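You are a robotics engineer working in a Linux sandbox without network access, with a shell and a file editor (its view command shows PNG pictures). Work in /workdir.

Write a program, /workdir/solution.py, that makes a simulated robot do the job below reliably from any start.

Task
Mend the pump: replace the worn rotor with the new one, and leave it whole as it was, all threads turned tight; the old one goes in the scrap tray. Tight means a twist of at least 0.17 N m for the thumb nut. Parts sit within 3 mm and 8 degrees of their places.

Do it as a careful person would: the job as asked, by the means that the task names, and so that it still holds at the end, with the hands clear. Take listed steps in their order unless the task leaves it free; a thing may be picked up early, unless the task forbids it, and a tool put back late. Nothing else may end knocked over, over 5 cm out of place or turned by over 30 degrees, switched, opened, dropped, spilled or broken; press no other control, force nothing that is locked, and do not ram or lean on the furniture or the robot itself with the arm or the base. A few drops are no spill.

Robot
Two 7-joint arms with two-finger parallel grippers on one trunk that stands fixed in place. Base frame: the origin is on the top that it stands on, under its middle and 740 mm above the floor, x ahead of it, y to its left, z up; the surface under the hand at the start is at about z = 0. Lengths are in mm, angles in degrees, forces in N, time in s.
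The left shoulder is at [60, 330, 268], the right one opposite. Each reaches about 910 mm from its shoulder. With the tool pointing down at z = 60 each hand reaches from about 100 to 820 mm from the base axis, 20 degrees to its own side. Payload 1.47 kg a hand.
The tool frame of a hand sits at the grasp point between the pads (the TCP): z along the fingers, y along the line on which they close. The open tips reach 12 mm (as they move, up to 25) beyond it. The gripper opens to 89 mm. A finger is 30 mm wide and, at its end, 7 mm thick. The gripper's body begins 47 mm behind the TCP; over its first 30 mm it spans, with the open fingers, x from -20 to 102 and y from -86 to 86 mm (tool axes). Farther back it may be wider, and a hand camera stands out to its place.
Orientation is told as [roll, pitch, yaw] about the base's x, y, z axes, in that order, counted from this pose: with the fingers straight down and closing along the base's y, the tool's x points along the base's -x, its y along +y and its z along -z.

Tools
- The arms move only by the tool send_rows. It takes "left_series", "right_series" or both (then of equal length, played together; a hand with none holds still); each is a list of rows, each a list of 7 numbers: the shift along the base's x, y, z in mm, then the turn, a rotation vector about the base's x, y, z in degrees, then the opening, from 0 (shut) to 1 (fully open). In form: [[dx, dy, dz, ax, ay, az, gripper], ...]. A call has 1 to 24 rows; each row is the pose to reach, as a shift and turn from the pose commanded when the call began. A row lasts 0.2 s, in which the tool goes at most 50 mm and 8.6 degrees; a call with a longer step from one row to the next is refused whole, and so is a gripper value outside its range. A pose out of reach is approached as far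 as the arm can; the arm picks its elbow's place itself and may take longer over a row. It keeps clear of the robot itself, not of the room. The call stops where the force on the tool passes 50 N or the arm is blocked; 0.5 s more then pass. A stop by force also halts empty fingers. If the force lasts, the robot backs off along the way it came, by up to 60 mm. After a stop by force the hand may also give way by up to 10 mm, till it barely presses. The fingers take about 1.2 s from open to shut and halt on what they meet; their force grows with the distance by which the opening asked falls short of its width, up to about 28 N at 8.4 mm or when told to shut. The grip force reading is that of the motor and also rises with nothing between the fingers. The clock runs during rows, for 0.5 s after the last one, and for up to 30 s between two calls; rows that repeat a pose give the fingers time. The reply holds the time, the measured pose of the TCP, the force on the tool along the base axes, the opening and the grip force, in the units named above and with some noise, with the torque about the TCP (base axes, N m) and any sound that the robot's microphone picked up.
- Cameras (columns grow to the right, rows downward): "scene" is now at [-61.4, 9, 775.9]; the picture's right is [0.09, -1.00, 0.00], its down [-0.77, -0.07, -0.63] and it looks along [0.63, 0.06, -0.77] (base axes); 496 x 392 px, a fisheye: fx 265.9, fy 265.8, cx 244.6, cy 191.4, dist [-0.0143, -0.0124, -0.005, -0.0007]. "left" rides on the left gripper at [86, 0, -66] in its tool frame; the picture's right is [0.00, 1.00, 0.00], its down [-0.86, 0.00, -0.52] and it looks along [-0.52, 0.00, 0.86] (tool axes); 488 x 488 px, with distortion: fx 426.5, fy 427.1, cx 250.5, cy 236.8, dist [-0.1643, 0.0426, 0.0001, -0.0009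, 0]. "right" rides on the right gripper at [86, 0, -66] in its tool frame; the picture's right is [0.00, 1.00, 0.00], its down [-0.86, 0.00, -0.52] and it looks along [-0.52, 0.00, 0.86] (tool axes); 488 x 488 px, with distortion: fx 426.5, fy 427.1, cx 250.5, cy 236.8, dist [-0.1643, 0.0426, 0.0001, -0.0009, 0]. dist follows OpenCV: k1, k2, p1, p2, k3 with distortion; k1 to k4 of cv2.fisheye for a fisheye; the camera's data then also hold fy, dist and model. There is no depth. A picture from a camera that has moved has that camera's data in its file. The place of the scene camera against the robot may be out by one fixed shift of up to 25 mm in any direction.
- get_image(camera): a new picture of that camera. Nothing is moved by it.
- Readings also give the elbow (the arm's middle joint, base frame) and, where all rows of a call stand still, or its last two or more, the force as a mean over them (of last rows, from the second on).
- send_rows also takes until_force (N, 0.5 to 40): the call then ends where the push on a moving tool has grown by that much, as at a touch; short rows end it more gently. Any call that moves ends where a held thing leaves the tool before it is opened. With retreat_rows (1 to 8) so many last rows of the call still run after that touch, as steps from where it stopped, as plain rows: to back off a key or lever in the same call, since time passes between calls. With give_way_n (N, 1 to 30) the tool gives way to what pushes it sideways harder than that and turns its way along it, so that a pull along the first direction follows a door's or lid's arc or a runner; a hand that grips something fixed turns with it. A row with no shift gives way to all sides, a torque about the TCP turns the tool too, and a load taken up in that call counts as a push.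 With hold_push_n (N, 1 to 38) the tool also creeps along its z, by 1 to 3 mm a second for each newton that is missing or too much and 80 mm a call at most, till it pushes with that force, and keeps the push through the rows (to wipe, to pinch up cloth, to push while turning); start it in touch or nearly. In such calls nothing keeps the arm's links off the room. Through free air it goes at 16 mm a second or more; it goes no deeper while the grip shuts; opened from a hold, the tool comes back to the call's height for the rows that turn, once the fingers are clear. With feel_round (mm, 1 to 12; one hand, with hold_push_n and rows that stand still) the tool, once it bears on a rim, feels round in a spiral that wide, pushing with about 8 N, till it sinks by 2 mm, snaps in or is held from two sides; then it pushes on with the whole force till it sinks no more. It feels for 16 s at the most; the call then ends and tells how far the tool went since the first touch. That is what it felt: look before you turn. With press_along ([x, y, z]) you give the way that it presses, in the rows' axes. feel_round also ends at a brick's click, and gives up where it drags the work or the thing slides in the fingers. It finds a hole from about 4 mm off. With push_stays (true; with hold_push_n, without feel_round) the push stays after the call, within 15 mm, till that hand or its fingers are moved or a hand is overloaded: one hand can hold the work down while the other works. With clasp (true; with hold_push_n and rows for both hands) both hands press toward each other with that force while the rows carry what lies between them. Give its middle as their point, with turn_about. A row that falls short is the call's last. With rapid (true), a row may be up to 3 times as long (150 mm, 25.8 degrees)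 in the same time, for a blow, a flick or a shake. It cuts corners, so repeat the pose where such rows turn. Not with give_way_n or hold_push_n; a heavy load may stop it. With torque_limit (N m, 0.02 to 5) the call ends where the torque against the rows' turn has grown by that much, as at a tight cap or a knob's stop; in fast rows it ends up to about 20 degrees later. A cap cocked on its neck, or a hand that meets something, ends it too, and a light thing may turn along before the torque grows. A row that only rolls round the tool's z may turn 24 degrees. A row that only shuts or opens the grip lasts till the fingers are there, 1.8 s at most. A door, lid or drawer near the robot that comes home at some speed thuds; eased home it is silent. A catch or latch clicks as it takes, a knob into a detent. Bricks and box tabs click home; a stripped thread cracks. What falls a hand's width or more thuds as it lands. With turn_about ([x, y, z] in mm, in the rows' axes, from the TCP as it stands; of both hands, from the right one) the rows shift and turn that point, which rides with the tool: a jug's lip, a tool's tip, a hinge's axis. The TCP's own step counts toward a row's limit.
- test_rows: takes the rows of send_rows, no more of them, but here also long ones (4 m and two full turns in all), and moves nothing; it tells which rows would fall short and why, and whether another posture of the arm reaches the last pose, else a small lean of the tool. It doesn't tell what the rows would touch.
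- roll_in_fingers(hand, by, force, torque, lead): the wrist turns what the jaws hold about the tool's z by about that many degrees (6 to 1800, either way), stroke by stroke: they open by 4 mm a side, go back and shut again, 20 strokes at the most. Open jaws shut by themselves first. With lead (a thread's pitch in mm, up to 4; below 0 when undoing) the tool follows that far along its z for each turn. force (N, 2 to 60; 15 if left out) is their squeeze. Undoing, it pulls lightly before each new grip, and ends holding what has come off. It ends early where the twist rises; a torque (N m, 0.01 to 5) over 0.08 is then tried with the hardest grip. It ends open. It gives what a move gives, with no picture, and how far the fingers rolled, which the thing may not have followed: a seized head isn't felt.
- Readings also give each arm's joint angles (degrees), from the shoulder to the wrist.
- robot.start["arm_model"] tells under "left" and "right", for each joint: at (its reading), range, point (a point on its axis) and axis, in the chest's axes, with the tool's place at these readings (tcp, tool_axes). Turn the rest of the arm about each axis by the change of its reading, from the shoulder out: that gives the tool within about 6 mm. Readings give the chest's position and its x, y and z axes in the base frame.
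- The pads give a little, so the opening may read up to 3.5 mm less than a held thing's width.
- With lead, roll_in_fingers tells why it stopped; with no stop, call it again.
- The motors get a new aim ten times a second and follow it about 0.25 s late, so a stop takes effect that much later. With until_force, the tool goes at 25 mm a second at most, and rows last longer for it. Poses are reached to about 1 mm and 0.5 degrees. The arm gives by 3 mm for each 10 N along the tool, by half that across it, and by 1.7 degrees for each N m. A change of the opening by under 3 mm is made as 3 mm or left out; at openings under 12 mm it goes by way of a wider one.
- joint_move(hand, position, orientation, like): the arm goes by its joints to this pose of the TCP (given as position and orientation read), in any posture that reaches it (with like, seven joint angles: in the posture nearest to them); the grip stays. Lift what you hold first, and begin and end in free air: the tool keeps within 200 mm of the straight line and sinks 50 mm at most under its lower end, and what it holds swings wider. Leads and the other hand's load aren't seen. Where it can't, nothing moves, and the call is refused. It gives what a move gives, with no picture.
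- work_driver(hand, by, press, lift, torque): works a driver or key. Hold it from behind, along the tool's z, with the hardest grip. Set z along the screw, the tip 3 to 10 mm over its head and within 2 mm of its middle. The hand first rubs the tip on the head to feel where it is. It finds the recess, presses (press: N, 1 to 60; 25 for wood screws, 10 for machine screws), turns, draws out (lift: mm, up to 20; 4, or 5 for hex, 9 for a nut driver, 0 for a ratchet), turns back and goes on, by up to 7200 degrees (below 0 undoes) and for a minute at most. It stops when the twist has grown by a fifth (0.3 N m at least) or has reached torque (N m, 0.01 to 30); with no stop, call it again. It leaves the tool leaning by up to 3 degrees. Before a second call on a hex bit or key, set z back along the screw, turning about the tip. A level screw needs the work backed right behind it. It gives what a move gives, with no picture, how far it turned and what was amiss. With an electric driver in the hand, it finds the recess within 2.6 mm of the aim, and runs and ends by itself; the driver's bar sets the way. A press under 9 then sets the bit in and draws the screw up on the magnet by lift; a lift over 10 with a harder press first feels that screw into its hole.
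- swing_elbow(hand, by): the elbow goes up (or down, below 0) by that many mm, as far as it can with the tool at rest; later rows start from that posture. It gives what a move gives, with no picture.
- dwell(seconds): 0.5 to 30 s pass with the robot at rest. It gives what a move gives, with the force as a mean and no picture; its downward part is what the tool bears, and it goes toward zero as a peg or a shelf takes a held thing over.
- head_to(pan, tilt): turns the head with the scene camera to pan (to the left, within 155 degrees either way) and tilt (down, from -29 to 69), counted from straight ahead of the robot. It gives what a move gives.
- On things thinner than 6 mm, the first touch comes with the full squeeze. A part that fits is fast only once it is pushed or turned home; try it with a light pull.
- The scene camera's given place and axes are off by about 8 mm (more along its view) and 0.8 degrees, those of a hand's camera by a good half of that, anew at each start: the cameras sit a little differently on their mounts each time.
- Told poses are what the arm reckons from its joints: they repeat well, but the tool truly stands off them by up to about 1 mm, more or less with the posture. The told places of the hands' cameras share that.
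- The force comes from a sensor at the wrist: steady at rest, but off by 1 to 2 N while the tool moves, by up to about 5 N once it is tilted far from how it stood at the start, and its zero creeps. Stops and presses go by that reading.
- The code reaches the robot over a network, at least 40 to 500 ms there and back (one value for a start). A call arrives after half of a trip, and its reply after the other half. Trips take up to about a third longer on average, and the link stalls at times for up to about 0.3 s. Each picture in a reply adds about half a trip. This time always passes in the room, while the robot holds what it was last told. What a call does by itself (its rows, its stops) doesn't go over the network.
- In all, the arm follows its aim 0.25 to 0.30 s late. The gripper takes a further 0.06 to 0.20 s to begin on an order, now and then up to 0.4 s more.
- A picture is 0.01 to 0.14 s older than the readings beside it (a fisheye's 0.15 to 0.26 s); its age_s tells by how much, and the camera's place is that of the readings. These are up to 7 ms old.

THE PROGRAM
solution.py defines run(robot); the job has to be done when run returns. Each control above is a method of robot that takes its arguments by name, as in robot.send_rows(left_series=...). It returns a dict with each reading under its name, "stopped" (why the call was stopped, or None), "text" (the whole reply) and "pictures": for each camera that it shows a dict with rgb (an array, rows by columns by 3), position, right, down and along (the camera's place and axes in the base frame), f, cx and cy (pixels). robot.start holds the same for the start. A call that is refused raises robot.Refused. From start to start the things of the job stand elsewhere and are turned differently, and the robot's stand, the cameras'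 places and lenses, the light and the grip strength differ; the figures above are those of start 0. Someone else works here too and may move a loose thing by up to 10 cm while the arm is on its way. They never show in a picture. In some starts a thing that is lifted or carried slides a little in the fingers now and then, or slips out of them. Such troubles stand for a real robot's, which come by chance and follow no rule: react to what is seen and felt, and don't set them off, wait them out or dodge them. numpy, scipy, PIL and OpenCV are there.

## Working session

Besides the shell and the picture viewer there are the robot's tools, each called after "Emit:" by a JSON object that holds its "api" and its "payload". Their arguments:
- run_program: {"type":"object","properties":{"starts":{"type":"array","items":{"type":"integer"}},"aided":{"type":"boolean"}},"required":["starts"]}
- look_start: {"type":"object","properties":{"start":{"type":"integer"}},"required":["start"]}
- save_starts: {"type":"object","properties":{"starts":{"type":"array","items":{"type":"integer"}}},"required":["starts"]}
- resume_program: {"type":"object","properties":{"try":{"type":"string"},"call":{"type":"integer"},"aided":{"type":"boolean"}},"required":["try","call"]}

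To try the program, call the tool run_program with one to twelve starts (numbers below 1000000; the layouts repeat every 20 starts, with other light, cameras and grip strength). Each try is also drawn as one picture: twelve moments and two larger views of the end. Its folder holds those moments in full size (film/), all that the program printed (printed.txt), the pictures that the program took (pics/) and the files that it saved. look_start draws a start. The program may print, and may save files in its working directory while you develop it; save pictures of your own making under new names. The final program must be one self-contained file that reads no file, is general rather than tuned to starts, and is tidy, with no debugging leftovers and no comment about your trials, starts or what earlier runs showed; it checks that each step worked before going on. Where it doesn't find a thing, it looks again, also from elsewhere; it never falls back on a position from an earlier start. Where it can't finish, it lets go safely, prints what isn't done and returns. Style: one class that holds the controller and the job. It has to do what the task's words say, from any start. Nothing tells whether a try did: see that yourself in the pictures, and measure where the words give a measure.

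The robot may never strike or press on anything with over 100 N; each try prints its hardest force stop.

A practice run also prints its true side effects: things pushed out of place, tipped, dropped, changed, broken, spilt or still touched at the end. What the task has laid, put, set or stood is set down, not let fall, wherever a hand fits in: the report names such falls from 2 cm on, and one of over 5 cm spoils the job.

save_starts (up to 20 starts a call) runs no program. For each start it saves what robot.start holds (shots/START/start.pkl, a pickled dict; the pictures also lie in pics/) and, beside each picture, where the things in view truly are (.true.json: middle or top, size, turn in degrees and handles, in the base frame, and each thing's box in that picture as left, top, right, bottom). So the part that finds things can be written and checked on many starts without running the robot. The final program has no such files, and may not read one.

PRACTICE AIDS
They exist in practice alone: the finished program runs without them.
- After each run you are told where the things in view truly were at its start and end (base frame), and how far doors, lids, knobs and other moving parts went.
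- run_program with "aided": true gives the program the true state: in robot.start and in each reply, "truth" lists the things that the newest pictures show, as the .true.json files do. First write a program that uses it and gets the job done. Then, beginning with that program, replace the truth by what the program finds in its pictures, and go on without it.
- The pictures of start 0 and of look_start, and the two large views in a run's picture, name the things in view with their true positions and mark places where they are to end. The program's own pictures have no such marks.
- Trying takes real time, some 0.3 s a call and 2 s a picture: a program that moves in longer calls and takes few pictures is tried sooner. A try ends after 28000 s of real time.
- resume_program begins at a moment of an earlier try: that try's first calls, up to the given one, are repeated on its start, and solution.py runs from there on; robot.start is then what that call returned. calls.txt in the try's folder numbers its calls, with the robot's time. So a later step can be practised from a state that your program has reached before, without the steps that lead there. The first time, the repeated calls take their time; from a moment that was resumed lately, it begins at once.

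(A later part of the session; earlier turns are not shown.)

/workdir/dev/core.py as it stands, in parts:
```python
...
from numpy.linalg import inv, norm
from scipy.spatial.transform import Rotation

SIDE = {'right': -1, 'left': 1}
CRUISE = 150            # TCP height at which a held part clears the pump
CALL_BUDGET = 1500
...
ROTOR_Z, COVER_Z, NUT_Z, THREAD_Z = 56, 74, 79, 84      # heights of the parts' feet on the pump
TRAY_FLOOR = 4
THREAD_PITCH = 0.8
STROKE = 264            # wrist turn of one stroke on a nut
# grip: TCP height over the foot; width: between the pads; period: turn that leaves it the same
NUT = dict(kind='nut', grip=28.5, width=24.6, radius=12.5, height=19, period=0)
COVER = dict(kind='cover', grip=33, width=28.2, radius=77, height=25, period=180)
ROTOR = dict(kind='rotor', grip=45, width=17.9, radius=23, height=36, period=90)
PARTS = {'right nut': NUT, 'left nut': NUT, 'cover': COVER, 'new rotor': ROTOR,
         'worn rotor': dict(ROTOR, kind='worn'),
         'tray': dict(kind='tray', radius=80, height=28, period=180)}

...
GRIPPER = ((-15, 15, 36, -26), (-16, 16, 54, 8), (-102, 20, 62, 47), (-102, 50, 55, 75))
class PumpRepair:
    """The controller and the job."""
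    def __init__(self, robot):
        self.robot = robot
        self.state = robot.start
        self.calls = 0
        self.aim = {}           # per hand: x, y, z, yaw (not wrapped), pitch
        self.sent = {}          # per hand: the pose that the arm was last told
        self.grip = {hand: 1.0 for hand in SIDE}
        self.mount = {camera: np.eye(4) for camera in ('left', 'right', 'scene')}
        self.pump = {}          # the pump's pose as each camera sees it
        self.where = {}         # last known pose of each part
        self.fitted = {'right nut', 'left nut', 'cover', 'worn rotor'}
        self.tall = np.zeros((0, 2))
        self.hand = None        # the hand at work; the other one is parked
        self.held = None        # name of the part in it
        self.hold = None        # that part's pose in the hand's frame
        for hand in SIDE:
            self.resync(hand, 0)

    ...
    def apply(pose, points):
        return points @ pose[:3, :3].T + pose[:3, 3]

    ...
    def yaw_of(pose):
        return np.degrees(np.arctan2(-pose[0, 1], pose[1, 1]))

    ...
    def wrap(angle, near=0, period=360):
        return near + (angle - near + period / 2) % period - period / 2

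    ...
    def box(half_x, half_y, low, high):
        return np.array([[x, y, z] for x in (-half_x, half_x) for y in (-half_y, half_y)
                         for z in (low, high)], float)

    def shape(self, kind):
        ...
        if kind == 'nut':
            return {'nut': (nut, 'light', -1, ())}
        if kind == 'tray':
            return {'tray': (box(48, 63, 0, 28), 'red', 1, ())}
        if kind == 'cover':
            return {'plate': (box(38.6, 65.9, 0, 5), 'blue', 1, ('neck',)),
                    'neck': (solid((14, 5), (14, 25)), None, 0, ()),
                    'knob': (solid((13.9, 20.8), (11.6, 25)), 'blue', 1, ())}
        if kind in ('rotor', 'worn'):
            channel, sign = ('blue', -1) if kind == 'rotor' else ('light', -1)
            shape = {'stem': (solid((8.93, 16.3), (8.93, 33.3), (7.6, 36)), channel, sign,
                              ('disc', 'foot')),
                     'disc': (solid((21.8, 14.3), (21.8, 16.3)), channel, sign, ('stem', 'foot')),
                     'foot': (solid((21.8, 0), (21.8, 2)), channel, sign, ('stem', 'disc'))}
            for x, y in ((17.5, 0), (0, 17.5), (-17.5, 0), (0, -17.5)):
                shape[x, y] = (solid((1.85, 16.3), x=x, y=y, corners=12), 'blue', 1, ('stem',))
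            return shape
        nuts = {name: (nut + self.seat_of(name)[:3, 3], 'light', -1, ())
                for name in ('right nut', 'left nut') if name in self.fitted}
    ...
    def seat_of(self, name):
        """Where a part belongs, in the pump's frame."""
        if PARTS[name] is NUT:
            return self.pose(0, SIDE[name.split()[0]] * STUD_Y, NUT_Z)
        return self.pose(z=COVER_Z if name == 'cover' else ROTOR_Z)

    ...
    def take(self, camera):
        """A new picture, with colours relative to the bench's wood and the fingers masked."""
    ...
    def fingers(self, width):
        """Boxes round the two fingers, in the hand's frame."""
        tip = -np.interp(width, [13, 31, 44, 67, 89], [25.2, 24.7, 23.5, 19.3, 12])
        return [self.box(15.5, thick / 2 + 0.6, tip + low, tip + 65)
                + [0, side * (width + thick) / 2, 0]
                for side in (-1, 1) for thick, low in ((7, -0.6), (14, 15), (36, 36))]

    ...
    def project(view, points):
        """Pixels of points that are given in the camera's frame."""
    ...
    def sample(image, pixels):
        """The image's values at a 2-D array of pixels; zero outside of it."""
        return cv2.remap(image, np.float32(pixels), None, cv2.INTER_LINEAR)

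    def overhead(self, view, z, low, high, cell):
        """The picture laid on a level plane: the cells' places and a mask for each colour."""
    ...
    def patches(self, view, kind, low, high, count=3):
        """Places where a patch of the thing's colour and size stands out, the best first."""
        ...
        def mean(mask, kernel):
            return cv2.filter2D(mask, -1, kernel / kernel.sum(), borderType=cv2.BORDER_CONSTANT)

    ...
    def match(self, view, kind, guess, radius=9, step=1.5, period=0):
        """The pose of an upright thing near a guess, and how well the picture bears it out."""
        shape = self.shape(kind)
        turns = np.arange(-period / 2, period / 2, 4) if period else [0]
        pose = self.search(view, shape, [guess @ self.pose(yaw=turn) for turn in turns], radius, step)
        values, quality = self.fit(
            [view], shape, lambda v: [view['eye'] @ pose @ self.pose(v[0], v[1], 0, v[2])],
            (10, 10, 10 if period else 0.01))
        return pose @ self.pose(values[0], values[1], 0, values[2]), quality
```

View /workdir/dev/a.png

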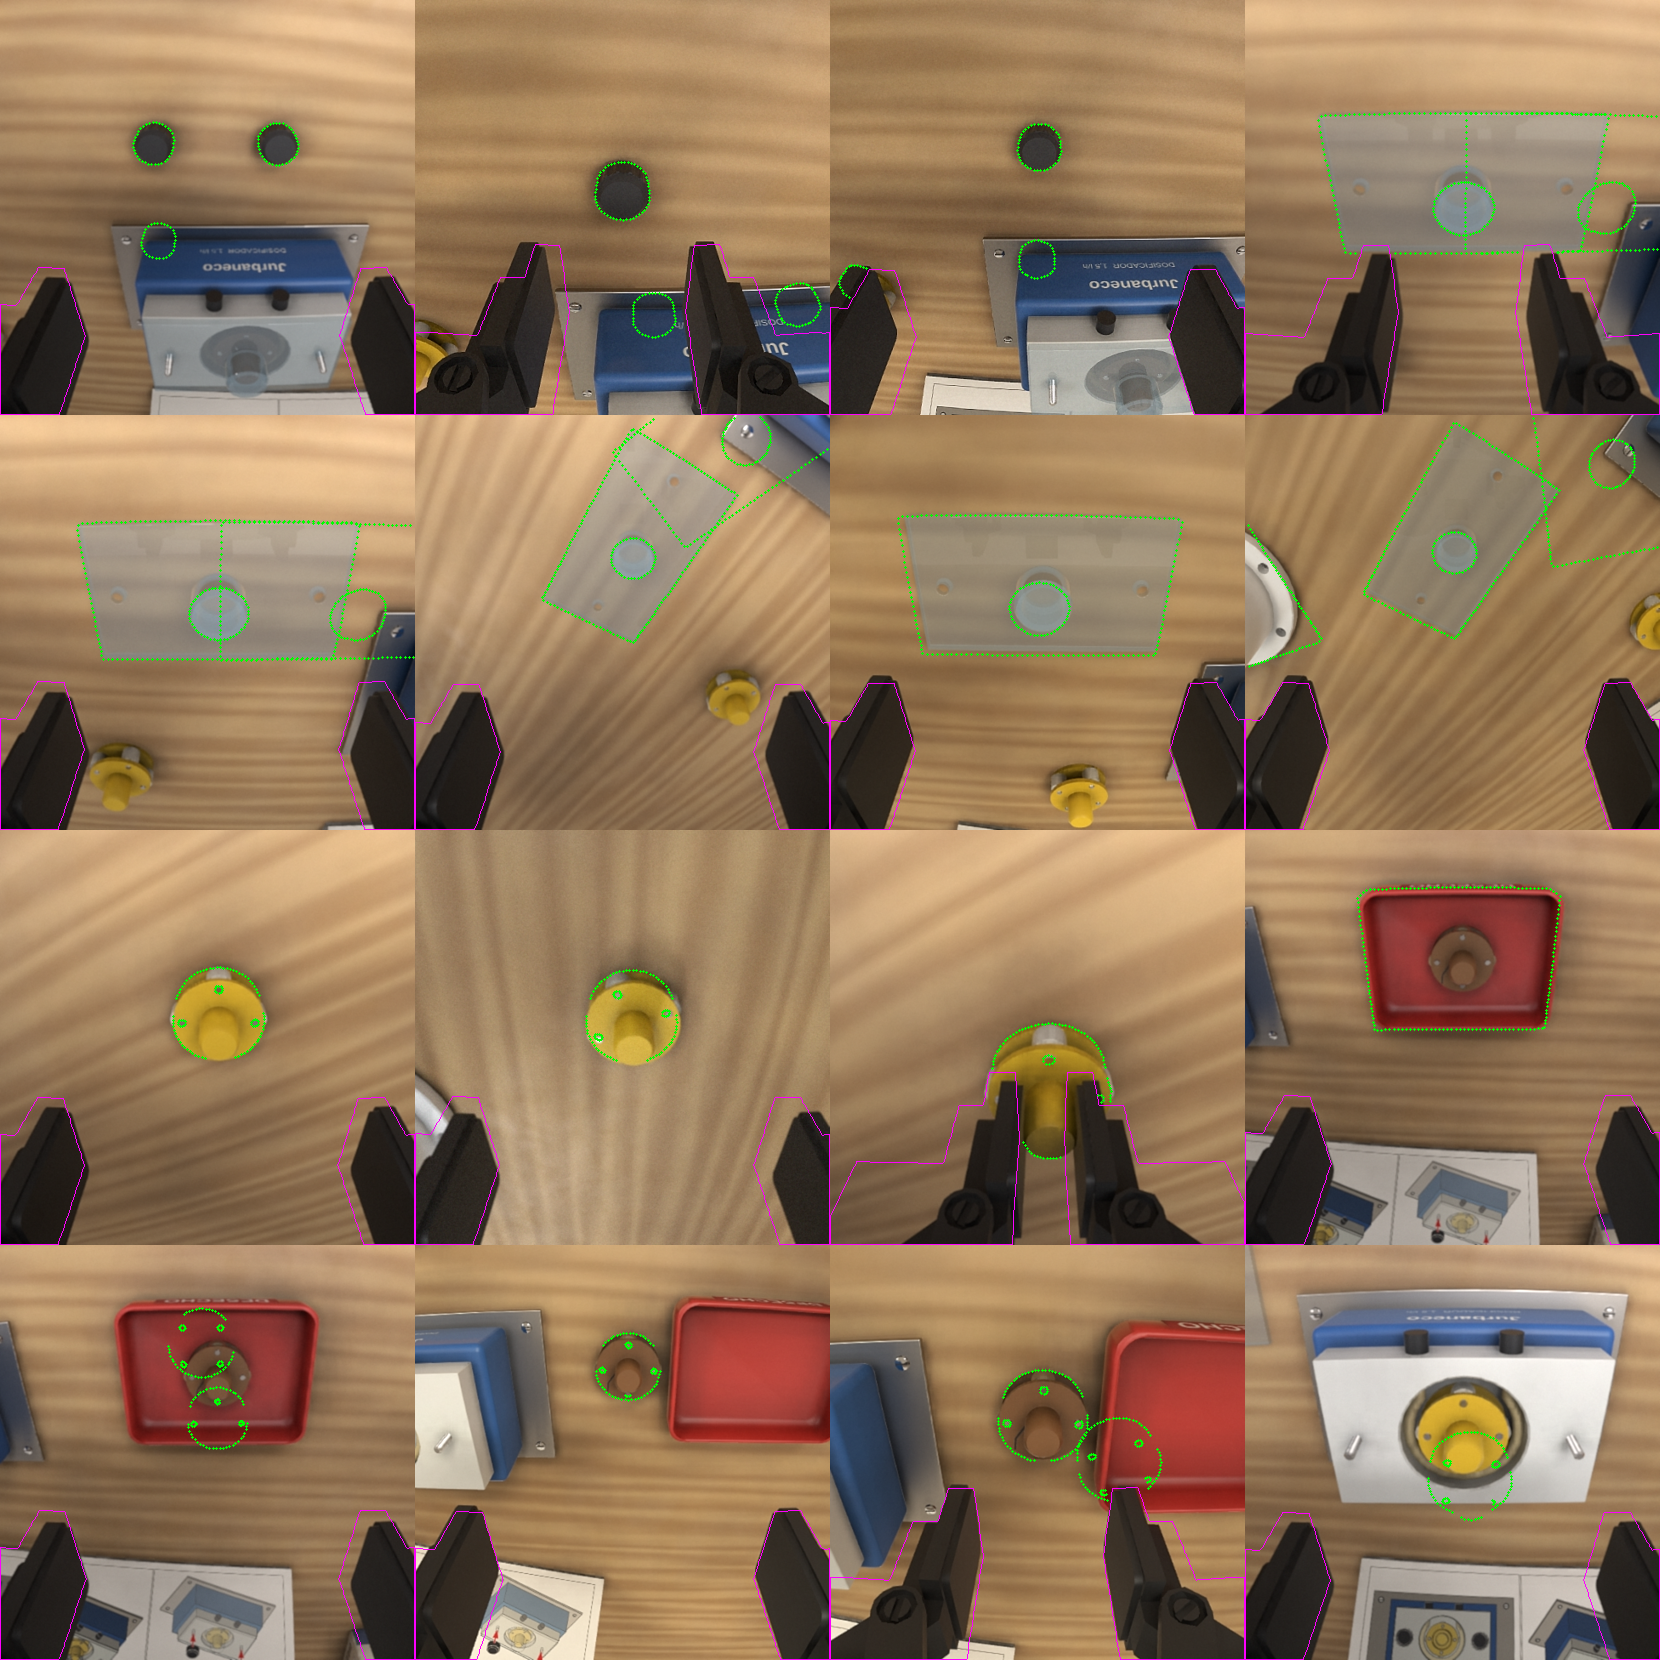

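```bash
cd /workdir; python3 - <<'E'
s=open('dev/core.py').read()
s=s.replace("""NUT = dict(kind='nut', grip=28.5, width=24.6, radius=12.5, height=19, period=0)
COVER = dict(kind='cover', grip=33, width=28.2, radius=77, height=25, period=180)
ROTOR = dict(kind='rotor', grip=45, width=17.9, radius=23, height=36, period=90)
""","""NUT = dict(kind='nut', half=(12.5, 12.5), height=19, grip=28.5, width=24.6, period=0)
COVER = dict(kind='cover', half=(39, 66), height=25, grip=33, width=28.2, period=180)
ROTOR = dict(kind='rotor', half=(23, 23), height=36, grip=45, width=17.9, period=90)
""")
s=s.replace("dict(kind='tray', radius=80, height=28, period=180)","dict(kind='tray', half=(50, 65), height=28, grip=90, period=180)")
s=s.replace("""        self.tall = np.zeros((0, 2))
""","""        self.tall = np.zeros((0, 3))    # points on the leaflet and other things to keep off
""")
s=s.replace("""        if kind in ('rotor', 'worn'):
            channel, sign = ('blue', -1) if kind == 'rotor' else ('light', -1)
""","""        if kind in ('rotor', 'worn', 'scrap'):
            channel, sign = {'rotor': 'blue', 'worn': 'light', 'scrap': 'red'}[kind], -1
""")
s=s.replace("""            (10, 10, 10 if period else 0.01))
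        return pose @ self.pose(values[0], values[1], 0, values[2]), quality
""","""            (10, 10, 10 if period else 0.01))
        pose = pose @ self.pose(values[0], values[1], 0, values[2])
        shown = self.sample(view['free'], self.project(
            view, self.apply(view['eye'] @ pose, next(iter(shape.values()))[0]))[None]).mean()
        return pose, quality * min(1, shown / 0.7)
""")
s+='''
    # ------------------------------------------------------------------ motion

    def call(self, control, **arguments):
        self.calls += 1
        if self.calls == CALL_BUDGET:
            raise TimeoutError('too many attempts')
        reply = getattr(self.robot, control)(**arguments)
        if 'left_position' in reply:
            self.state = reply
        return reply

    def reading(self, name):
        return self.state[f'{self.hand}_{name}']

    def measured(self, hand):
        roll, pitch, yaw = self.state[hand + '_orientation']
        return self.pose(*self.state[hand + '_position'], yaw, pitch, roll)

    def resync(self, hand, near_yaw):
        """Takes the measured pose as the commanded one."""
        pose = self.sent[hand] = self.measured(hand)
        pitch = np.degrees(np.arctan2(-pose[2, 0], pose[2, 2]))
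        self.aim[hand] = np.array([*pose[:3, 3], self.wrap(self.yaw_of(pose), near_yaw),
                                   pitch if abs(pitch) > 1.5 else 0])

    def row(self, aim):
        hand = self.hand
        turn = self.pose(*aim)[:3, :3] @ self.sent[hand][:3, :3].T
        turn = Rotation.from_matrix(turn).as_rotvec(degrees=True)
        swing = aim[3] - self.aim[hand][3]
        if abs(swing) > 90 and swing * turn[2] < 0:
            turn *= 1 - 360 / norm(turn)
        return [*map(float, aim[:3] - self.sent[hand][:3, 3]), *map(float, turn), self.grip[hand]]

    def move(self, xy=None, z=None, yaw=None, pitch=None, grip=None, step=35, turn=8, **limit):
        """Sets the fingers, then moves in a straight line. False if that was stopped."""
        hand = self.hand
        start, goal = self.aim[hand], self.aim[hand].copy()
        for index, value in ((slice(0, 2), xy), (2, z), (3, yaw), (4, pitch)):
            if value is not None:
                goal[index] = value
        way = goal - start
        count = int(np.ceil(max(norm(way[:3]) / step, norm(way[3:]) / turn) - 1e-6))
        path = list(np.linspace(start, goal, count + 1)[0 if turn > 8 else 1:])
        rows = []
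        if grip not in (None, self.grip[hand]):
            self.grip[hand] = grip
            rows.append([0, 0, 0, 0, 0, 0, grip])
        while rows or path:
            leg, path = [self.aim[hand], *path[:23]], path[23:]
            rows += [self.row(aim) for aim in leg[1:]]
            stopped = self.call('send_rows', **{hand + '_series': rows}, **limit)['stopped']
            rows, reached = [], self.measured(hand)[:3, 3]
            if stopped and 'until_force' in limit and "row's line" in stopped:
                self.aim[hand] = start + way * ((reached - start[:3]) @ way[:3]) / (way[:3] @ way[:3])
                self.sent[hand] = self.pose(*self.aim[hand])
            elif stopped or norm(reached - leg[-1][:3]) > 5:
                self.resync(hand, (leg[0][3] + leg[-1][3]) / 2)
                stopped = True
            elif len(leg) > 1:
                self.aim[hand], self.sent[hand] = leg[-1], self.pose(*leg[-1])
            self.check_hold()
            if stopped:
                return False
        return True

    def go(self, *goal, **options):
        """A move through free air, which has to arrive."""
        if not self.move(*goal, **options):
            raise RuntimeError(f'the {self.hand} hand did not get through: {self.state["stopped"]}')

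    def roll(self, yaw, **options):
        return self.move(yaw=yaw, turn=24, **options)

    def travel(self, xy, yaw, z=CRUISE, grip=None):
        """Goes to a place by way of the height at which all on the bench is cleared."""
        hand, top = self.hand, max(z, CRUISE)
        far = norm(self.aim[hand][:2] - xy) > 12 or abs(self.aim[hand][3] - yaw) > 12
        if far and self.aim[hand][2] < CRUISE - 1:
            self.go(z=top)
        self.go(xy, top if far else z, yaw, 0, grip)
        self.go(z=z)
        drift = self.measured(hand)[:3, 3] - self.sent[hand][:3, 3]
        self.sent[hand][:3, 3] += drift * (0.2 if norm(drift) < 1.5 else 1)

    def park(self, hand):
        """Takes a hand out to its side, in a posture that leaves the wrist free to turn."""
        self.hand = hand
        place = np.array([290, SIDE[hand] * 440, 320])
        yaw = self.bearing(place[:2]) + SIDE[hand] * 45
        if self.aim[hand][2] < 200:
            self.move(z=200)
        self.move(place[:2], place[2], grip=1.0)
        try:
            self.call('joint_move', hand=hand, position=place.tolist(), orientation=[0, 0, float(yaw)],
                      like=[-25, -35, 0, 125, 0, 90, -135])
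            self.aim[hand] = np.array([*place, yaw, 0])
            self.sent[hand] = self.pose(*self.aim[hand])
        except self.robot.Refused:
            self.move(yaw=yaw)
        if norm(self.measured(hand)[:3, 3] - place) > 3:
            self.resync(hand, yaw)
        self.hand = None

    def use(self, hand):
        if self.hand not in (None, hand):
            self.park(self.hand)
        self.hand = hand

    # ---------------------------------------------------------------- planning

    def bearing(self, xy):
        """The direction from the working arm's shoulder to a place."""
        return np.degrees(np.arctan2(xy[1] - SIDE[self.hand] * SHOULDER[1], xy[0] - SHOULDER[0]))

    @staticmethod
    def spare_reach(hand, xy):
        distance = norm(xy - np.multiply(SHOULDER, [1, SIDE[hand]]), axis=-1)
        return np.minimum(distance - REACH[0], REACH[1] - distance)

    def hand_for(self, *places):
        """The hand that reaches all these places; the right one where both do."""
        return max(SIDE, key=lambda hand: min(0, *(self.spare_reach(hand, xy) for xy in places)))

    def obstacles(self, *ignored):
        """Points (x, y, height) on top of all that the gripper has to keep off."""
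        pump = self.pump['right']
        blocks = [(self.pose(5), (45, 45), 700), (pump, (60, 100), 5), (pump, (50, 76), 56),
                  (pump, (46, 67), COVER_Z), (pump, (13, 65), 99 if 'cover' in self.fitted else 92)]
        blocks += [(self.pose(SHOULDER[0], side * SHOULDER[1]), (60, 60), 350) for side in (-1, 1)]
        blocks += [(pose, PARTS[name]['half'], pose[2, 3] + PARTS[name]['height'])
                   for name, pose in self.where.items() if name not in (*self.fitted, *ignored)]
        points = [self.tall]
        for pose, half, height in blocks:
            x, y = np.meshgrid(*(np.linspace(-h, h, int(h / 4) + 1) for h in half))
            top = self.apply(pose, np.c_[x.ravel(), y.ravel(), 0 * x.ravel()])
            top[:, 2] = height
            points.append(top)
        return np.vstack(points)

    def clearance(self, pose, points):
        x, y, z = self.apply(inv(pose), points).T
        return min(norm(np.maximum([np.maximum(near - x, x - far), abs(y) - half, under - z], 0),
                        axis=0).min() for near, far, half, under in GRIPPER)

    def stance(self, xy, z, points, square=0, period=0, strict=False):
        """The hand's yaw that leaves it most room at a place, and that room.

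        Yaws that differ from square by whole periods are preferred or, if strict, required.
        """
        side, bearing = SIDE[self.hand], self.bearing(xy)
        points = points[norm(points[:, :2] - xy, axis=1) < 170]
        options = []
        for turn in np.arange(0, 360, period if strict and period else 15):
            swing = side * (square + turn - bearing) % 360
            if 20 <= swing <= 340:
                yaw = bearing + side * swing
                room = self.clearance(self.pose(*xy, z, yaw), points) if len(points) else 99
                askew = bool(period and turn % period)
                options.append((min(room, 22) - 0.03 * abs(swing - 55) - 9 * askew, yaw, room))
        return max(options)[1:]

    def free_spot(self, name):
        """A clear place for a part near the pump, in the scene camera's sight, and a yaw."""
        part, pump = PARTS[name], self.pump[self.hand]
        points = self.obstacles(name)
        spots = np.mgrid[130:560:12, -450:450:12].reshape(2, -1).T
        gap = cKDTree(points[:, :2]).query(spots)[0]
        spots = spots[(gap > max(50, norm(part['half']) + 18)) & (self.spare_reach(self.hand, spots) > 15)]
        cost = norm(spots - pump[:2, 3], axis=1) + np.maximum(spots[:, 0] - pump[0, 3], 0)
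        square = self.aim[self.hand][3]
        for spot in spots[np.argsort(cost)][:300]:
            yaw, room = self.stance(spot, part['grip'], points, square, part['period'])
            if room > 20:
                return spot, yaw
        raise RuntimeError(f'there is no free place for the {name}')

    # ----------------------------------------------------------------- looking

    def survey(self):
        """A picture of the whole bench, with both hands out of the way."""
        if self.hand:
            self.park(self.hand)
        view = self.take('scene')
        if 'right' in self.pump:
            view['eye'] = view['eye'] @ self.pump['scene'] @ inv(self.pump['right'])
        return view

    def find_pump(self):
        for pan, tilt in ((0, 62), (20, 50), (-20, 50)):
            self.call('head_to', pan=pan, tilt=tilt)
            view = self.survey()
            found = [self.match(view, 'pump', self.pose(*place), 21, 3, 180)
                     for place in self.patches(view, 'pump', *BENCH)]
            pose, quality = max(found, key=lambda item: item[1], default=(None, 0))
            if quality > 0.52:
                self.pump['scene'] = self.pose(*pose[:2, 3], 0, self.wrap(self.yaw_of(pose), 0, 180))
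                return view
        raise RuntimeError('the pump is not in sight')

    def calibrate(self, hand):
        """Views the pump from all round, to find it and how the camera sits on the hand."""
        self.use(hand)
        guess = self.pump.get('right', self.pump['scene'])
        self.travel(guess[:2, 3], self.bearing(guess[:2, 3]) + SIDE[hand] * 55, 235, 1.0)
        views = [self.take(hand)]
        guess, quality = self.match(views[0], 'pump', guess, 57, 3, 12)
        if quality < 0.3:
            raise RuntimeError(f'the {hand} camera does not find the pump')
        shape, values = self.shape('pump'), np.zeros(9)

        def placed(v):
            return guess @ self.pose(v[6], v[7], 0, v[8])

        def poses(v):
            return [inv(view['told'] @ self.pose(*v[:6])) @ placed(v) for view in views]

        for y, swing, z in ((-45, 55, 150), (0, 145, 160), (45, 235, 150), (0, 315, 160)):
            xy = self.apply(placed(values), np.array([0, y, 0]))[:2]
            self.travel(xy, self.bearing(xy) + SIDE[hand] * swing, z)
            views.append(self.take(hand))
            values, quality = self.fit(views, shape, poses, (8, 8, 8, 1, 1, 1, 10, 10, 3), values,
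                                       (28, 20, 14, 8, 5, 3, 2))
        if quality < 0.55:
            raise RuntimeError(f'the views of the {hand} camera do not agree')
        self.mount[hand], self.pump[hand] = self.pose(*values[:6]), placed(values)

    def map_bench(self, view):
        """Notes the large things on the bench, such as the leaflet, as obstacles."""
        cell = 4
        places, masks = self.overhead(view, 0, (0, -680), (800, 680), cell)
        local = self.apply(inv(self.pump['right']), np.insert(places, 2, 0, axis=2))
        pixels = self.project(view, self.apply(view['eye'], np.insert(places, 2, 0, axis=2)))
        shadow = np.zeros_like(view['free'])
        pump = np.vstack([self.box(70, 110, 0, 3), self.box(48, 75, 0, 100)])
        corners = self.project(view, self.apply(view['eye'] @ self.pump['right'], pump))
        cv2.fillConvexPoly(shadow, cv2.convexHull(np.int32(corners)), 1)
        large = masks['other'] * (self.sample(shadow, pixels) < 0.5)
        large *= 1 - cv2.dilate(masks['tray'], np.ones((5, 5)))
        large = cv2.morphologyEx(np.uint8(large), cv2.MORPH_OPEN, np.ones((15, 15), np.uint8))
        depth = cell * cv2.distanceTransform(large, cv2.DIST_L2, 3)
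        points = np.dstack([places, np.minimum(20 + 4 * depth, 280)])[::2, ::2]
        self.tall = points[large[::2, ::2] > 0]

    def prepare(self):
        for hand in SIDE:
            self.park(hand)
        view = self.find_pump()
        for hand in ('left', 'right'):
            self.calibrate(hand)
        view['eye'] = view['eye'] @ self.pump['scene'] @ inv(self.pump['right'])
        self.map_bench(view)
        for name in ('tray', 'new rotor'):
            for place in self.patches(view, PARTS[name]['kind'], *BENCH, count=1):
                self.where[name] = self.pose(*place)

    def sight(self, name, near, radius):
        """The part's pose, if the working hand's camera sees it standing near a place."""
        part, view = PARTS[name], self.take(self.hand)
        wide = (24, 3) if part['period'] == 180 else (9, 1.5)
        found = [self.match(view, part['kind'], self.pose(*place), *wide, part['period'])
                 for place in self.patches(view, part['kind'], near - radius, near + radius)]
        found = [pose for pose, quality in found if quality > 0.45]
        return min(found, key=lambda pose: norm(pose[:2, 3] - near), default=None)

    def likely_places(self, name):
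        """Where to look for a part: where it was, then where the scene camera suggests."""
        if name in self.where:
            yield self.where[name][:2, 3]
        for pan in (0, 15):
            self.call('head_to', pan=pan, tilt=62)
            yield from self.patches(self.survey(), PARTS[name]['kind'], *BENCH, count=4)

    def locate(self, name):
        """Finds a loose part and ends right over it, with a hand that also reaches the pump."""
        part = PARTS[name]
        for xy in self.likely_places(name):
            square, close = self.yaw_of(self.where.get(name, np.eye(4))), True
            for _ in range(4):
                self.use(self.hand_for(xy, self.pump['right'][:2, 3]))
                yaw, _ = self.stance(xy, part['grip'], self.obstacles(name), square, part['period'])
                self.travel(xy, yaw, part['grip'] + 60 if close else 240, OPEN if close else 1.0)
                pose = self.sight(name, xy, 170)
                if pose is None:
                    if not close:
                        break
                    close = False
                    continue
                self.where[name] = pose
                if close and norm(pose[:2, 3] - xy) < 10:
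                    return pose
                xy, square, close = pose[:2, 3], self.yaw_of(pose), True
        raise RuntimeError(f'the {name} is not to be found')

    # ---------------------------------------------------------------- handling

    def check_hold(self):
        if self.held and abs(self.reading('width') - PARTS[self.held]['width']) > 5:
            name, self.held = self.held, None
            self.where[name] = self.pose(*self.aim[self.hand][:2])
            raise RuntimeError(f'the {name} is not in the fingers')

    def grasp(self, name, pose):
        """Comes down on a part that stands at this pose and takes it."""
        part, xy = PARTS[name], pose[:2, 3]
        z = pose[2, 3] + part['grip']
        yaw, _ = self.stance(xy, z, self.obstacles(name), self.yaw_of(pose), part['period'])
        self.travel(xy, yaw, z + 35, OPEN)
        if not self.move(z=z, step=5, until_force=6):
            raise RuntimeError(f'the fingers met something on the way to the {name}')
        self.close_on(name, pose)

    def close_on(self, name, pose):
        self.move(grip=0)
        self.held, self.hold = name, inv(self.measured(self.hand)) @ pose
        self.hold[1, 3] = 0
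        self.check_hold()

    def release(self):
        name, self.held = self.held, None
        pose = self.measured(self.hand) @ self.hold
        self.where[name] = self.pose(*pose[:3, 3], self.yaw_of(pose))
        self.move(grip=OPEN)

    def lift(self, by):
        """Draws the held part straight up and off whatever it sits on."""
        if not self.move(z=self.aim[self.hand][2] + by, step=5, until_force=15):
            raise RuntimeError(f'the {self.held} does not come free')

    def foot(self):
        return (self.measured(self.hand) @ self.hold)[2, 3]

    def set_down(self, xy, yaw, floor=0):
        """Stands the held part on a level surface, by touch."""
        z = floor - self.hold[2, 3]
        self.travel(xy, yaw, z + 42)
        touched = not self.move(z=z - 10, step=3, until_force=3)
        if not touched or self.foot() > floor + 14:
            raise RuntimeError(f'the {self.held} did not come to stand where it should')
        self.release()
        self.go(z=z + 60)

    def in_hand(self, spread):
        """Measures anew how the held part lies in the fingers."""
        view = self.take(self.hand)
        pads = self.pose(z=-17)
        seen = view['eye'] @ view['hand'] @ pads
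        values, quality = self.fit([view], self.shape(PARTS[self.held]['kind']),
                                   lambda v: [seen @ self.pose(*v) @ inv(pads) @ self.hold], spread)
        return pads @ self.pose(*values) @ inv(pads) @ self.hold, quality

    def pick(self, name):
        self.grasp(name, self.locate(name))
        self.hold, _ = self.in_hand((2, 0.3, 0.01, 3, 0.01))

    def insert(self, z, above):
        """Lowers the held part on to its seat on the pump, whose height is z."""
        name, hand = self.held, self.hand
        goal = self.pump[hand] @ self.seat_of(name)
        goal[2, 3] = z
        square = self.yaw_of(goal) - self.yaw_of(self.hold)
        yaw, _ = self.stance(goal[:2, 3], z + PARTS[name]['grip'], self.obstacles(name),
                             square, PARTS[name]['period'], strict=True)
        tcp = goal[:3, 3] - self.pose(yaw=yaw)[:3, :3] @ self.hold[:3, 3]
        self.travel(tcp[:2], yaw, tcp[2] + above)
        self.in_hand((2, 0.3, 3, 3, 5))
        for attempt in range(3):
            self.move(z=tcp[2] - 6, step=3, until_force=9)
            if self.foot() < z + 2:
                return
            self.call('send_rows', **{hand + '_series': [[0, 0, 0, 0, 0, 0, 0]] * 2},
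                      hold_push_n=10, feel_round=3)
            self.resync(hand, yaw)
            if self.foot() < z + 2:
                return
            self.go(z=tcp[2] + above)
            self.go(tcp[:2], yaw=yaw)
        raise RuntimeError(f'the {name} does not go on to its seat')

    # ----------------------------------------------------------------- threads

    def stroke_ends(self, xy):
        """The two yaws between which the wrist works a nut: clockwise end, other end."""
        middle = self.bearing(xy) + SIDE[self.hand] * 180
        return middle - STROKE / 2, middle + STROKE / 2

    def is_caught(self):
        """Whether the gripped nut resists a light pull."""
        z = self.aim[self.hand][2]
        caught = not self.move(z=z + 3.5, step=1.5, until_force=5)
        if caught:
            self.move(z=z)
        return caught

    def unscrew(self, name):
        seat = self.pump[self.hand] @ self.seat_of(name)
        xy, z = seat[:2, 3], NUT_Z + NUT['grip']
        first, last = self.stroke_ends(xy)
        self.travel(xy, self.stance(xy, z, self.obstacles())[0], grip=LOOSE)
        self.roll(first)
        if not self.move(z=z, step=5, until_force=6):
            raise RuntimeError(f'the fingers met something on the way to the {name}')
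        for stroke in range(16):
            z = min(z + THREAD_PITCH * STROKE / 360, THREAD_Z + NUT['grip'] + 0.5)
            self.roll(last, z=z, grip=0)
            if self.reading('width') < NUT['width'] - 5:
                raise RuntimeError(f'the {name} is not in the fingers')
            if z > THREAD_Z + NUT['grip'] and not self.is_caught():
                self.held, self.hold = name, self.pose(z=-NUT['grip'])
                return
            self.roll(first, xy=xy, grip=LOOSE)
        raise RuntimeError(f'the {name} does not come off')

    def screw_on(self, name):
        """Runs a nut that sits on its stud down the thread, and tightens it."""
        xy = (self.pump[self.hand] @ self.seat_of(name))[:2, 3]
        z = THREAD_Z + NUT['grip']
        last, first = self.stroke_ends(xy)
        for stroke in range(16):
            self.move(xy, z, grip=LOOSE)
            self.roll(first)
            z = max(z - THREAD_PITCH * STROKE / 360, NUT_Z + NUT['grip'])
            ran = self.roll(last, z=z, grip=0, torque_limit=0.15)
            if self.reading('width') < NUT['width'] - 5:
                raise RuntimeError(f'the {name} is not in the fingers')
            if not ran and self.tighten(xy, first):
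                return
        raise RuntimeError(f'the {name} does not come tight')

    def tighten(self, xy, first):
        self.move(xy, grip=LOOSE)
        self.roll(first)
        self.move(grip=0)
        twists = []
        for turned in range(10, 91, 10):
            self.move(yaw=first - turned, turn=5)
            self.call('dwell', seconds=0.5)
            twists.append(self.reading('moment')[2])
        self.move(grip=LOOSE)
        return np.mean(sorted(twists)[-4:]) > 0.2

    # --------------------------------------------------------------------- job

    def take_off(self, name):
        """Takes a nut or the cover off the pump and stands it on the bench."""
        if name in self.fitted:
            self.use(self.hand_for(self.pump['right'][:2, 3]))
            if name == 'cover':
                self.grasp(name, self.pump[self.hand] @ self.seat_of(name))
            else:
                self.unscrew(name)
            self.fitted.discard(name)
            self.lift(26)
        else:
            self.pick(name)
        self.set_down(*self.free_spot(name))

    def scrap(self, name):
        tray = self.locate('tray')
        if name in self.fitted:
            self.grasp(name, self.pump[self.hand] @ self.seat_of(name))
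            self.fitted.discard(name)
            self.lift(36)
        else:
            self.pick(name)
        xy = tray[:2, 3]
        yaw, _ = self.stance(xy, TRAY_FLOOR + ROTOR['grip'], self.obstacles(name, 'tray'))
        self.travel(xy, yaw)
        tray = self.sight('tray', xy, 170)
        if tray is None:
            raise RuntimeError('the tray is no longer there')
        self.where['tray'] = tray
        self.set_down(tray[:2, 3], yaw, TRAY_FLOOR)

    def put_on(self, name):
        self.pick(name)
        if PARTS[name] is NUT:
            self.insert(THREAD_Z, 16)
        else:
            self.insert(self.seat_of(name)[2, 3], 28)
        self.release()
        self.fitted.add(name)
        if PARTS[name] is NUT:
            self.screw_on(name)
        self.go(z=CRUISE)

    def free_hand(self):
        """After a mishap: stands what is held on the bench and lifts the hand clear."""
        if self.held:
            self.set_down(*self.free_spot(self.held))
        if self.hand:
            self.move(grip=max(OPEN, self.grip[self.hand]))
            self.move(z=max(CRUISE, self.aim[self.hand][2]))

    def run(self):
        steps = [('find the pump and the parts', self.prepare),
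                 ('take the right nut off', self.take_off, 'right nut'),
                 ('take the left nut off', self.take_off, 'left nut'),
                 ('take the cover off', self.take_off, 'cover'),
                 ('put the worn rotor in the tray', self.scrap, 'worn rotor'),
                 ('put the new rotor in', self.put_on, 'new rotor'),
                 ('put the cover on', self.put_on, 'cover'),
                 ('screw the right nut on', self.put_on, 'right nut'),
                 ('screw the left nut on', self.put_on, 'left nut')]
        failures = 0
        while steps and failures < 4:
            text, step, *arguments = steps[0]
            try:
                if failures:
                    self.free_hand()
                step(*arguments)
                steps, failures = steps[1:], 0
            except (RuntimeError, self.robot.Refused) as trouble:
                print(f'Could not {text}: {trouble}.')
                failures += 1
            except TimeoutError:
                break
        self.free_hand()
        if self.hand:
            self.park(self.hand)
        print('Not done: ' + ', '.join(step[0] for step in steps) if steps else 'The pump is mended.')


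def run(robot):
    PumpRepair(robot).run()
'''
s=s.replace("from scipy.spatial.transform","from scipy.spatial import cKDTree\nfrom scipy.spatial.transform")
s=s.replace("""CRUISE = 150 ""","""SHOULDER = (60, 330)    # the left one, seen from above
REACH = (215, 670)      # good distances from a shoulder, with the fingers down
BENCH = (70, -540), (660, 540)
OPEN, LOOSE = 0.5, 0.4  # openings: to take a part, to go round a nut
CRUISE = 150 """)
s=s.replace("""        local = self.apply(inv(self.pump['right']), np.insert(places, 2, 0, axis=2))
""","")
open('dev/core.py','w').write(s)
E
cat > dev/hook.py <<'E'


# ======================= development only =======================
import time as _time, pickle as _pickle, traceback as _tb
np.set_printoptions(suppress=True, linewidth=200, precision=2)
def _f(v, n=1): return '[' + ' '.join(('%.' + str(n) + 'f') % x for x in np.ravel(v)) + ']'
def _p(T):
    return 'None' if T is None else _f([*T[:3, 3], *Rotation.from_matrix(T[:3, :3]).as_euler('xyz', degrees=True)[::-1]])
class Dev(PumpRepair):
    WALL = 2400
    def __init__(s, robot):
        s.t0 = _time.time(); s.pics = []; s.truth = None; s.log = open('log.txt', 'w')
        super().__init__(robot)
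    def say(s, *a, top=False):
        print('%4d %6.1f' % (s.calls, s.state['time_s']), *a, file=s.log, flush=True)
        if top: print('%4d %6.1f' % (s.calls, s.state['time_s']), *a)
    def call(s, control, **kw):
        if _time.time() - s.t0 > s.WALL or s.calls > 1700: raise SystemError('watchdog')
        r = super().call(control, **kw)
        if control == 'get_image':
            c = kw['camera']; p = dict(r['pictures'][c]); p['png'] = cv2.imencode('.png', p.pop('rgb')[:, :, ::-1])[1]
            if c != 'scene': p.update(tcp=s.state[c + '_position'], ori=s.state[c + '_orientation'], width=s.state[c + '_width'])
            p.update(cam=c, truth=r.get('truth'), mount=s.mount[c], pump=dict(s.pump), fitted=set(s.fitted), held=s.held, hold=s.hold, where=dict(s.where), call=s.calls)
            s.pics.append(p); s.truth = r.get('truth')
            s.say('PIC', len(s.pics) - 1, c, '; '.join('%s %s y%.0f t%.0f' % (x['name'], _f([*x['centre'][:2], x['foot_top_z'][0]], 0), x['yaw'], x['tilt']) for x in (s.truth or []) if 'centre' in x and x['name'] != 'leaflet'))
        else:
            h = s.hand or 'right'; S = s.state
            extra = [l for l in r['text'].split('\n') if l and not l.startswith(('left', 'right', 'chest', 'head', 'time_s'))]
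            s.say(control, h[0], {k: v for k, v in kw.items() if 'series' not in k and k not in ('hand', 'like', 'position', 'orientation')} or '', 'p', _f(S[h + '_position']), 'o', _f(S[h + '_orientation']), 'F', _f(S[h + '_contact_force']), 'M', _f(S[h + '_moment'], 2), 'w', S[h + '_width'], 'g', S[h + '_gripper_force'], 'j', _f(S[h + '_joint angles'], 0), ' | '.join(x[:200] for x in extra).replace("the force on the tool changed by as much as was asked; the commanded pose now lies on the row's line, as far along as the tool got", 'TOUCH'))
            odd = [x for x in extra if 'as much as was asked' not in x and 'torque grew' not in x]
            if odd and control != 'dwell': s.say('  !!', control, ' | '.join(odd)[:300], top=True)
        return r
    def match(s, view, kind, *a, **k):
        P, q = super().match(view, kind, *a, **k); s.say('   match', kind, _p(P), 'q %.2f' % q); return P, q
    def fit(s, *a, **k):
        v, q = super().fit(*a, **k); s.lastq = q; return v, q
    def calibrate(s, hand):
        super().calibrate(hand); s.say('CAL', hand, 'mount', _p(s.mount[hand]), 'pump', _p(s.pump[hand]), 'q %.2f' % s.lastq, top=True)
    def in_hand(s, *a, **k):
        H, q = super().in_hand(*a, **k); s.say('HOLD', s.held, _p(s.hold), '->', _p(H), 'q %.2f' % q, 'world', _p(s.measured(s.hand) @ H), top=True); return H, q
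    def run(s):
        try: super().run()
        except BaseException: _tb.print_exc(); print(_tb.format_exc()); s.say(_tb.format_exc())
        s.say('END wall %.0f' % (_time.time() - s.t0), top=True)
        _pickle.dump(s.pics, open('pics.pkl', 'wb'))
def _trace(name):
    def f(s, *a, **k):
        s.say('>>', name, *[_p(x) if getattr(x, 'shape', 0) == (4, 4) else x for x in a]); return getattr(PumpRepair, name)(s, *a, **k)
    setattr(Dev, name, f)
for _n in TRACE: 
    if hasattr(PumpRepair, _n): _trace(_n)
def run(robot):
    Dev(robot).run()
E
cat > dev/build.sh <<'E'
#!/bin/bash
cd /workdir
{ cat dev/core.py; echo; echo "TRACE='take_off scrap put_on locate grasp set_down insert unscrew screw_on tighten free_hand survey park pick'.split()"; cat dev/hook.py; for f in "$@"; do cat $f; done; } > solution.py
python3 -c "import solution"
E
chmod +x dev/build.sh; dev/build.sh; python3 -m pyflakes dev/core.py 2>&1 | head
```

```text
python3.13: No module named pyflakes
```

Emit:
{"api": "run_program", "payload": {"starts": [0,5,11,18], "aided": true}}

```text
start 0: the program ran to its end; ended at 293 s after 111 calls; force stops 0; side effects: none; picture: runs/008_start0/film.png
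truly, at the start (base frame, mm): new rotor middle [305.0, -200.0, 18.0], turned 78.0 degrees; pump cover middle [310.0, 0.0, 87.0], turned -90.0 degrees; thumb nut middle [310.0, 52.0, 89.0], turned -90.0 degrees; thumb nut middle [310.0, -52.0, 89.0], turned -90.0 degrees; worn rotor middle [310.0, 0.0, 74.0], turned -90.0 degrees; scrap tray top [290.0, 250.0, 4.0], turned -90.0 degrees; leaflet middle [530.0, 28.0, 133.0], turned -95.0 degrees; scrap tray middle [290.0, 250.0, 14.0], turned -90.0 degrees
truly, at the end (base frame, mm): new rotor middle [305.0, -200.0, 18.0], turned 78.0 degrees; pump cover middle [144.0, 151.0, 13.0], turned -90.0 degrees; thumb nut middle [189.0, -42.0, 10.0], turned 158.0 degrees; thumb nut middle [189.0, 42.0, 10.0], turned 142.0 degrees; worn rotor middle [310.0, 0.0, 74.0], turned -90.0 degrees; scrap tray top [290.0, 250.0, 4.0], turned -90.0 degrees; scrap tray middle [290.0, 250.0, 14.0], turned -90.0 degrees
  16   28.8 CAL left mount [4.0 0.2 1.4 -0.4 -0.1 -0.4] pump [309.3 -0.0 0.0 0.1 0.0 0.0] q 0.85
  29   56.2 CAL right mount [3.6 3.6 4.3 0.2 -0.1 0.2] pump [309.4 0.4 0.0 0.1 0.0 0.0] q 0.89
Could not put the worn rotor in the tray: the right hand did not get through: None.
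Could not put the worn rotor in the tray: the right hand did not get through: None.
Could not put the worn rotor in the tray: the right hand did not get through: None.
Could not put the worn rotor in the tray: the right hand did not get through: None.
Not done: put the worn rotor in the tray, put the new rotor in, put the cover on, screw the right nut on, screw the left nut on
 111  292.4 END wall 293

start 5: the program ran to its end; ended at 374 s after 157 calls; force stops 1, the hardest at 50 N; side effects: none; picture: runs/008_start5/film.png
truly, at the start (base frame, mm): new rotor middle [136.0, -43.0, 18.0], turned 12.0 degrees; pump cover middle [310.0, -50.0, 87.0], turned -90.0 degrees; thumb nut middle [310.0, 2.0, 89.0], turned -90.0 degrees; thumb nut middle [310.0, -102.0, 89.0], turned -90.0 degrees; worn rotor middle [310.0, -50.0, 74.0], turned -90.0 degrees; scrap tray top [290.0, 200.0, 4.0], turned -90.0 degrees; leaflet middle [531.0, 35.0, 133.0], turned -85.0 degrees; scrap tray middle [290.0, 200.0, 14.0], turned -90.0 degrees
truly, at the end (base frame, mm): new rotor middle [310.0, -50.0, 74.0], turned -179.0 degrees; pump cover middle [310.0, -50.0, 87.0], turned -90.0 degrees; thumb nut middle [178.0, 30.0, 10.0], turned 37.0 degrees; thumb nut middle [190.0, -102.0, 10.0], turned 127.0 degrees; worn rotor middle [291.0, 198.0, 22.0], turned -75.0 degrees; scrap tray top [290.0, 200.0, 4.0], turned -90.0 degrees; scrap tray middle [290.0, 200.0, 14.0], turned -90.0 degrees
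  16   29.2 CAL left mount [-3.1 0.4 0.6 0.0 0.4 0.5] pump [310.0 -50.4 0.0 0.1 0.0 0.0] q 0.91
  29   54.0 CAL right mount [4.3 -2.8 3.2 -0.1 -0.2 -0.1] pump [310.3 -49.9 0.0 -0.1 0.0 0.0] q 0.92
 125  300.3 HOLD new rotor [-0.3 0.0 -45.3 -179.9 -0.1 -0.3] -> [-0.4 0.4 -45.3 179.3 -0.1 -0.3] q 0.83 world [136.9 -43.5 -0.0 10.7 0.0 -0.0]
 129  308.2 HOLD new rotor [-0.4 0.4 -45.3 179.3 -0.1 -0.3] -> [0.4 -0.4 -44.4 -179.7 1.7 -0.3] q 0.91 world [310.9 -50.7 84.5 -178.9 1.6 -0.3]
 139  325.7 HOLD cover [-0.3 0.0 -32.8 180.0 0.1 -0.2] -> [-0.1 0.2 -32.8 -179.7 0.1 -0.2] q 0.43 world [310.4 -246.3 -0.0 1.9 -0.0 -0.0]
 143  333.7 HOLD cover [-0.1 0.2 -32.8 -179.7 0.1 -0.2] -> [0.6 0.0 -33.3 179.3 1.1 -0.2] q 0.35 world [311.3 -50.2 102.1 178.8 1.1 -0.2]
 145  354.2   !! send_rows the right tool went since the first touch: [-0.3, -0.2, -2.0]
Could not put the cover on: the right hand did not get through: None.
 149  359.2   !! send_rows stops so far: 1, the hardest at 50 N | stopped in row 2 (right hand): the force on the tool passed its limit at 50 N (the readings are from after the stop); the commanded pose is now the measured one
Could not put the cover on: the right hand did not get through: stopped in row 2 (right hand): the force on the tool passed its limit at 50 N (the readings are from after the stop); the commanded pose is now the measured one.
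 150  360.3   !! send_rows stops so far: 1, the hardest at 50 N
 151  361.5   !! send_rows stops so far: 1, the hardest at 50 N
Could not put the cover on: the right hand did not get through: None.
 152  362.6   !! send_rows stops so far: 1, the hardest at 50 N
 153  364.3   !! send_rows stops so far: 1, the hardest at 50 N
Could not put the cover on: the right hand did not get through: None.
 154  365.9   !! send_rows stops so far: 1, the hardest at 50 N
 155  367.0   !! send_rows stops so far: 1, the hardest at 50 N
 156  371.7   !! send_rows stops so far: 1, the hardest at 50 N
 157  374.3   !! joint_move stops so far: 1, the hardest at 50 N
Not done: put the cover on, screw the right nut on, screw the left nut on
 157  374.3 END wall 404

start 11: the program ran to its end; ended at 284 s after 108 calls; force stops 0; side effects: none; picture: runs/008_start11/film.png
truly, at the start (base frame, mm): new rotor middle [233.0, -246.0, 18.0], turned 113.0 degrees; pump cover middle [310.0, 0.0, 87.0], turned -90.0 degrees; thumb nut middle [310.0, 52.0, 89.0], turned -90.0 degrees; thumb nut middle [310.0, -52.0, 89.0], turned -90.0 degrees; worn rotor middle [310.0, 0.0, 74.0], turned -90.0 degrees; scrap tray top [290.0, 250.0, 4.0], turned -90.0 degrees; leaflet middle [554.0, -85.0, 133.0], turned -74.0 degrees; scrap tray middle [290.0, 250.0, 14.0], turned -90.0 degrees
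truly, at the end (base frame, mm): new rotor middle [233.0, -246.0, 18.0], turned 113.0 degrees; pump cover middle [141.0, 150.0, 13.0], turned -90.0 degrees; thumb nut middle [191.0, -42.0, 10.0], turned 159.0 degrees; thumb nut middle [191.0, 42.0, 10.0], turned 144.0 degrees; worn rotor middle [310.0, 0.0, 74.0], turned -90.0 degrees; scrap tray top [290.0, 250.0, 4.0], turned -90.0 degrees; scrap tray middle [290.0, 250.0, 14.0], turned -90.0 degrees
  16   30.9 CAL left mount [-2.3 2.5 -2.9 0.3 -0.1 -0.4] pump [310.9 -0.5 0.0 0.1 0.0 0.0] q 0.90
  29   57.7 CAL right mount [-3.3 -2.0 5.1 0.2 0.3 -0.2] pump [310.4 -0.8 0.0 -0.1 0.0 0.0] q 0.88
Could not put the worn rotor in the tray: the right hand did not get through: None.
Could not put the worn rotor in the tray: the right hand did not get through: None.
Could not put the worn rotor in the tray: the right hand did not get through: None.
Could not put the worn rotor in the tray: the right hand did not get through: None.
Not done: put the worn rotor in the tray, put the new rotor in, put the cover on, screw the right nut on, screw the left nut on
 108  284.2 END wall 284

start 18: the program ran to its end; ended at 61 s after 31 calls; force stops 0; side effects: none; picture: runs/008_start18/film.png
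truly, at the start (base frame, mm): new rotor middle [356.0, -121.0, 18.0], turned -148.0 degrees; pump cover middle [310.0, 100.0, 87.0], turned -90.0 degrees; thumb nut middle [310.0, 152.0, 89.0], turned -90.0 degrees; thumb nut middle [310.0, 48.0, 89.0], turned -90.0 degrees; worn rotor middle [310.0, 100.0, 74.0], turned -90.0 degrees; leaflet middle [541.0, 53.0, 133.0], turned -86.0 degrees; scrap tray middle [290.0, 350.0, 14.0], turned -90.0 degrees
truly, at the end (base frame, mm): new rotor middle [356.0, -121.0, 18.0], turned -148.0 degrees; pump cover middle [310.0, 100.0, 87.0], turned -90.0 degrees; thumb nut middle [310.0, 152.0, 89.0], turned -90.0 degrees; thumb nut middle [310.0, 48.0, 89.0], turned -90.0 degrees; worn rotor middle [310.0, 100.0, 74.0], turned -90.0 degrees; scrap tray top [290.0, 350.0, 4.0], turned -90.0 degrees; scrap tray middle [290.0, 350.0, 14.0], turned -90.0 degrees
Could not find the pump and the parts: the left camera does not find the pump.
Could not find the pump and the parts: the left camera does not find the pump.
Could not find the pump and the parts: the left camera does not find the pump.
Could not find the pump and the parts: the left camera does not find the pump.
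Not done: find the pump and the parts, take the right nut off, take the left nut off, take the cover off, put the worn rotor in the tray, put the new rotor in, put the cover on, screw the right nut on, screw the left nut on
  31   61.2 END wall 49
```

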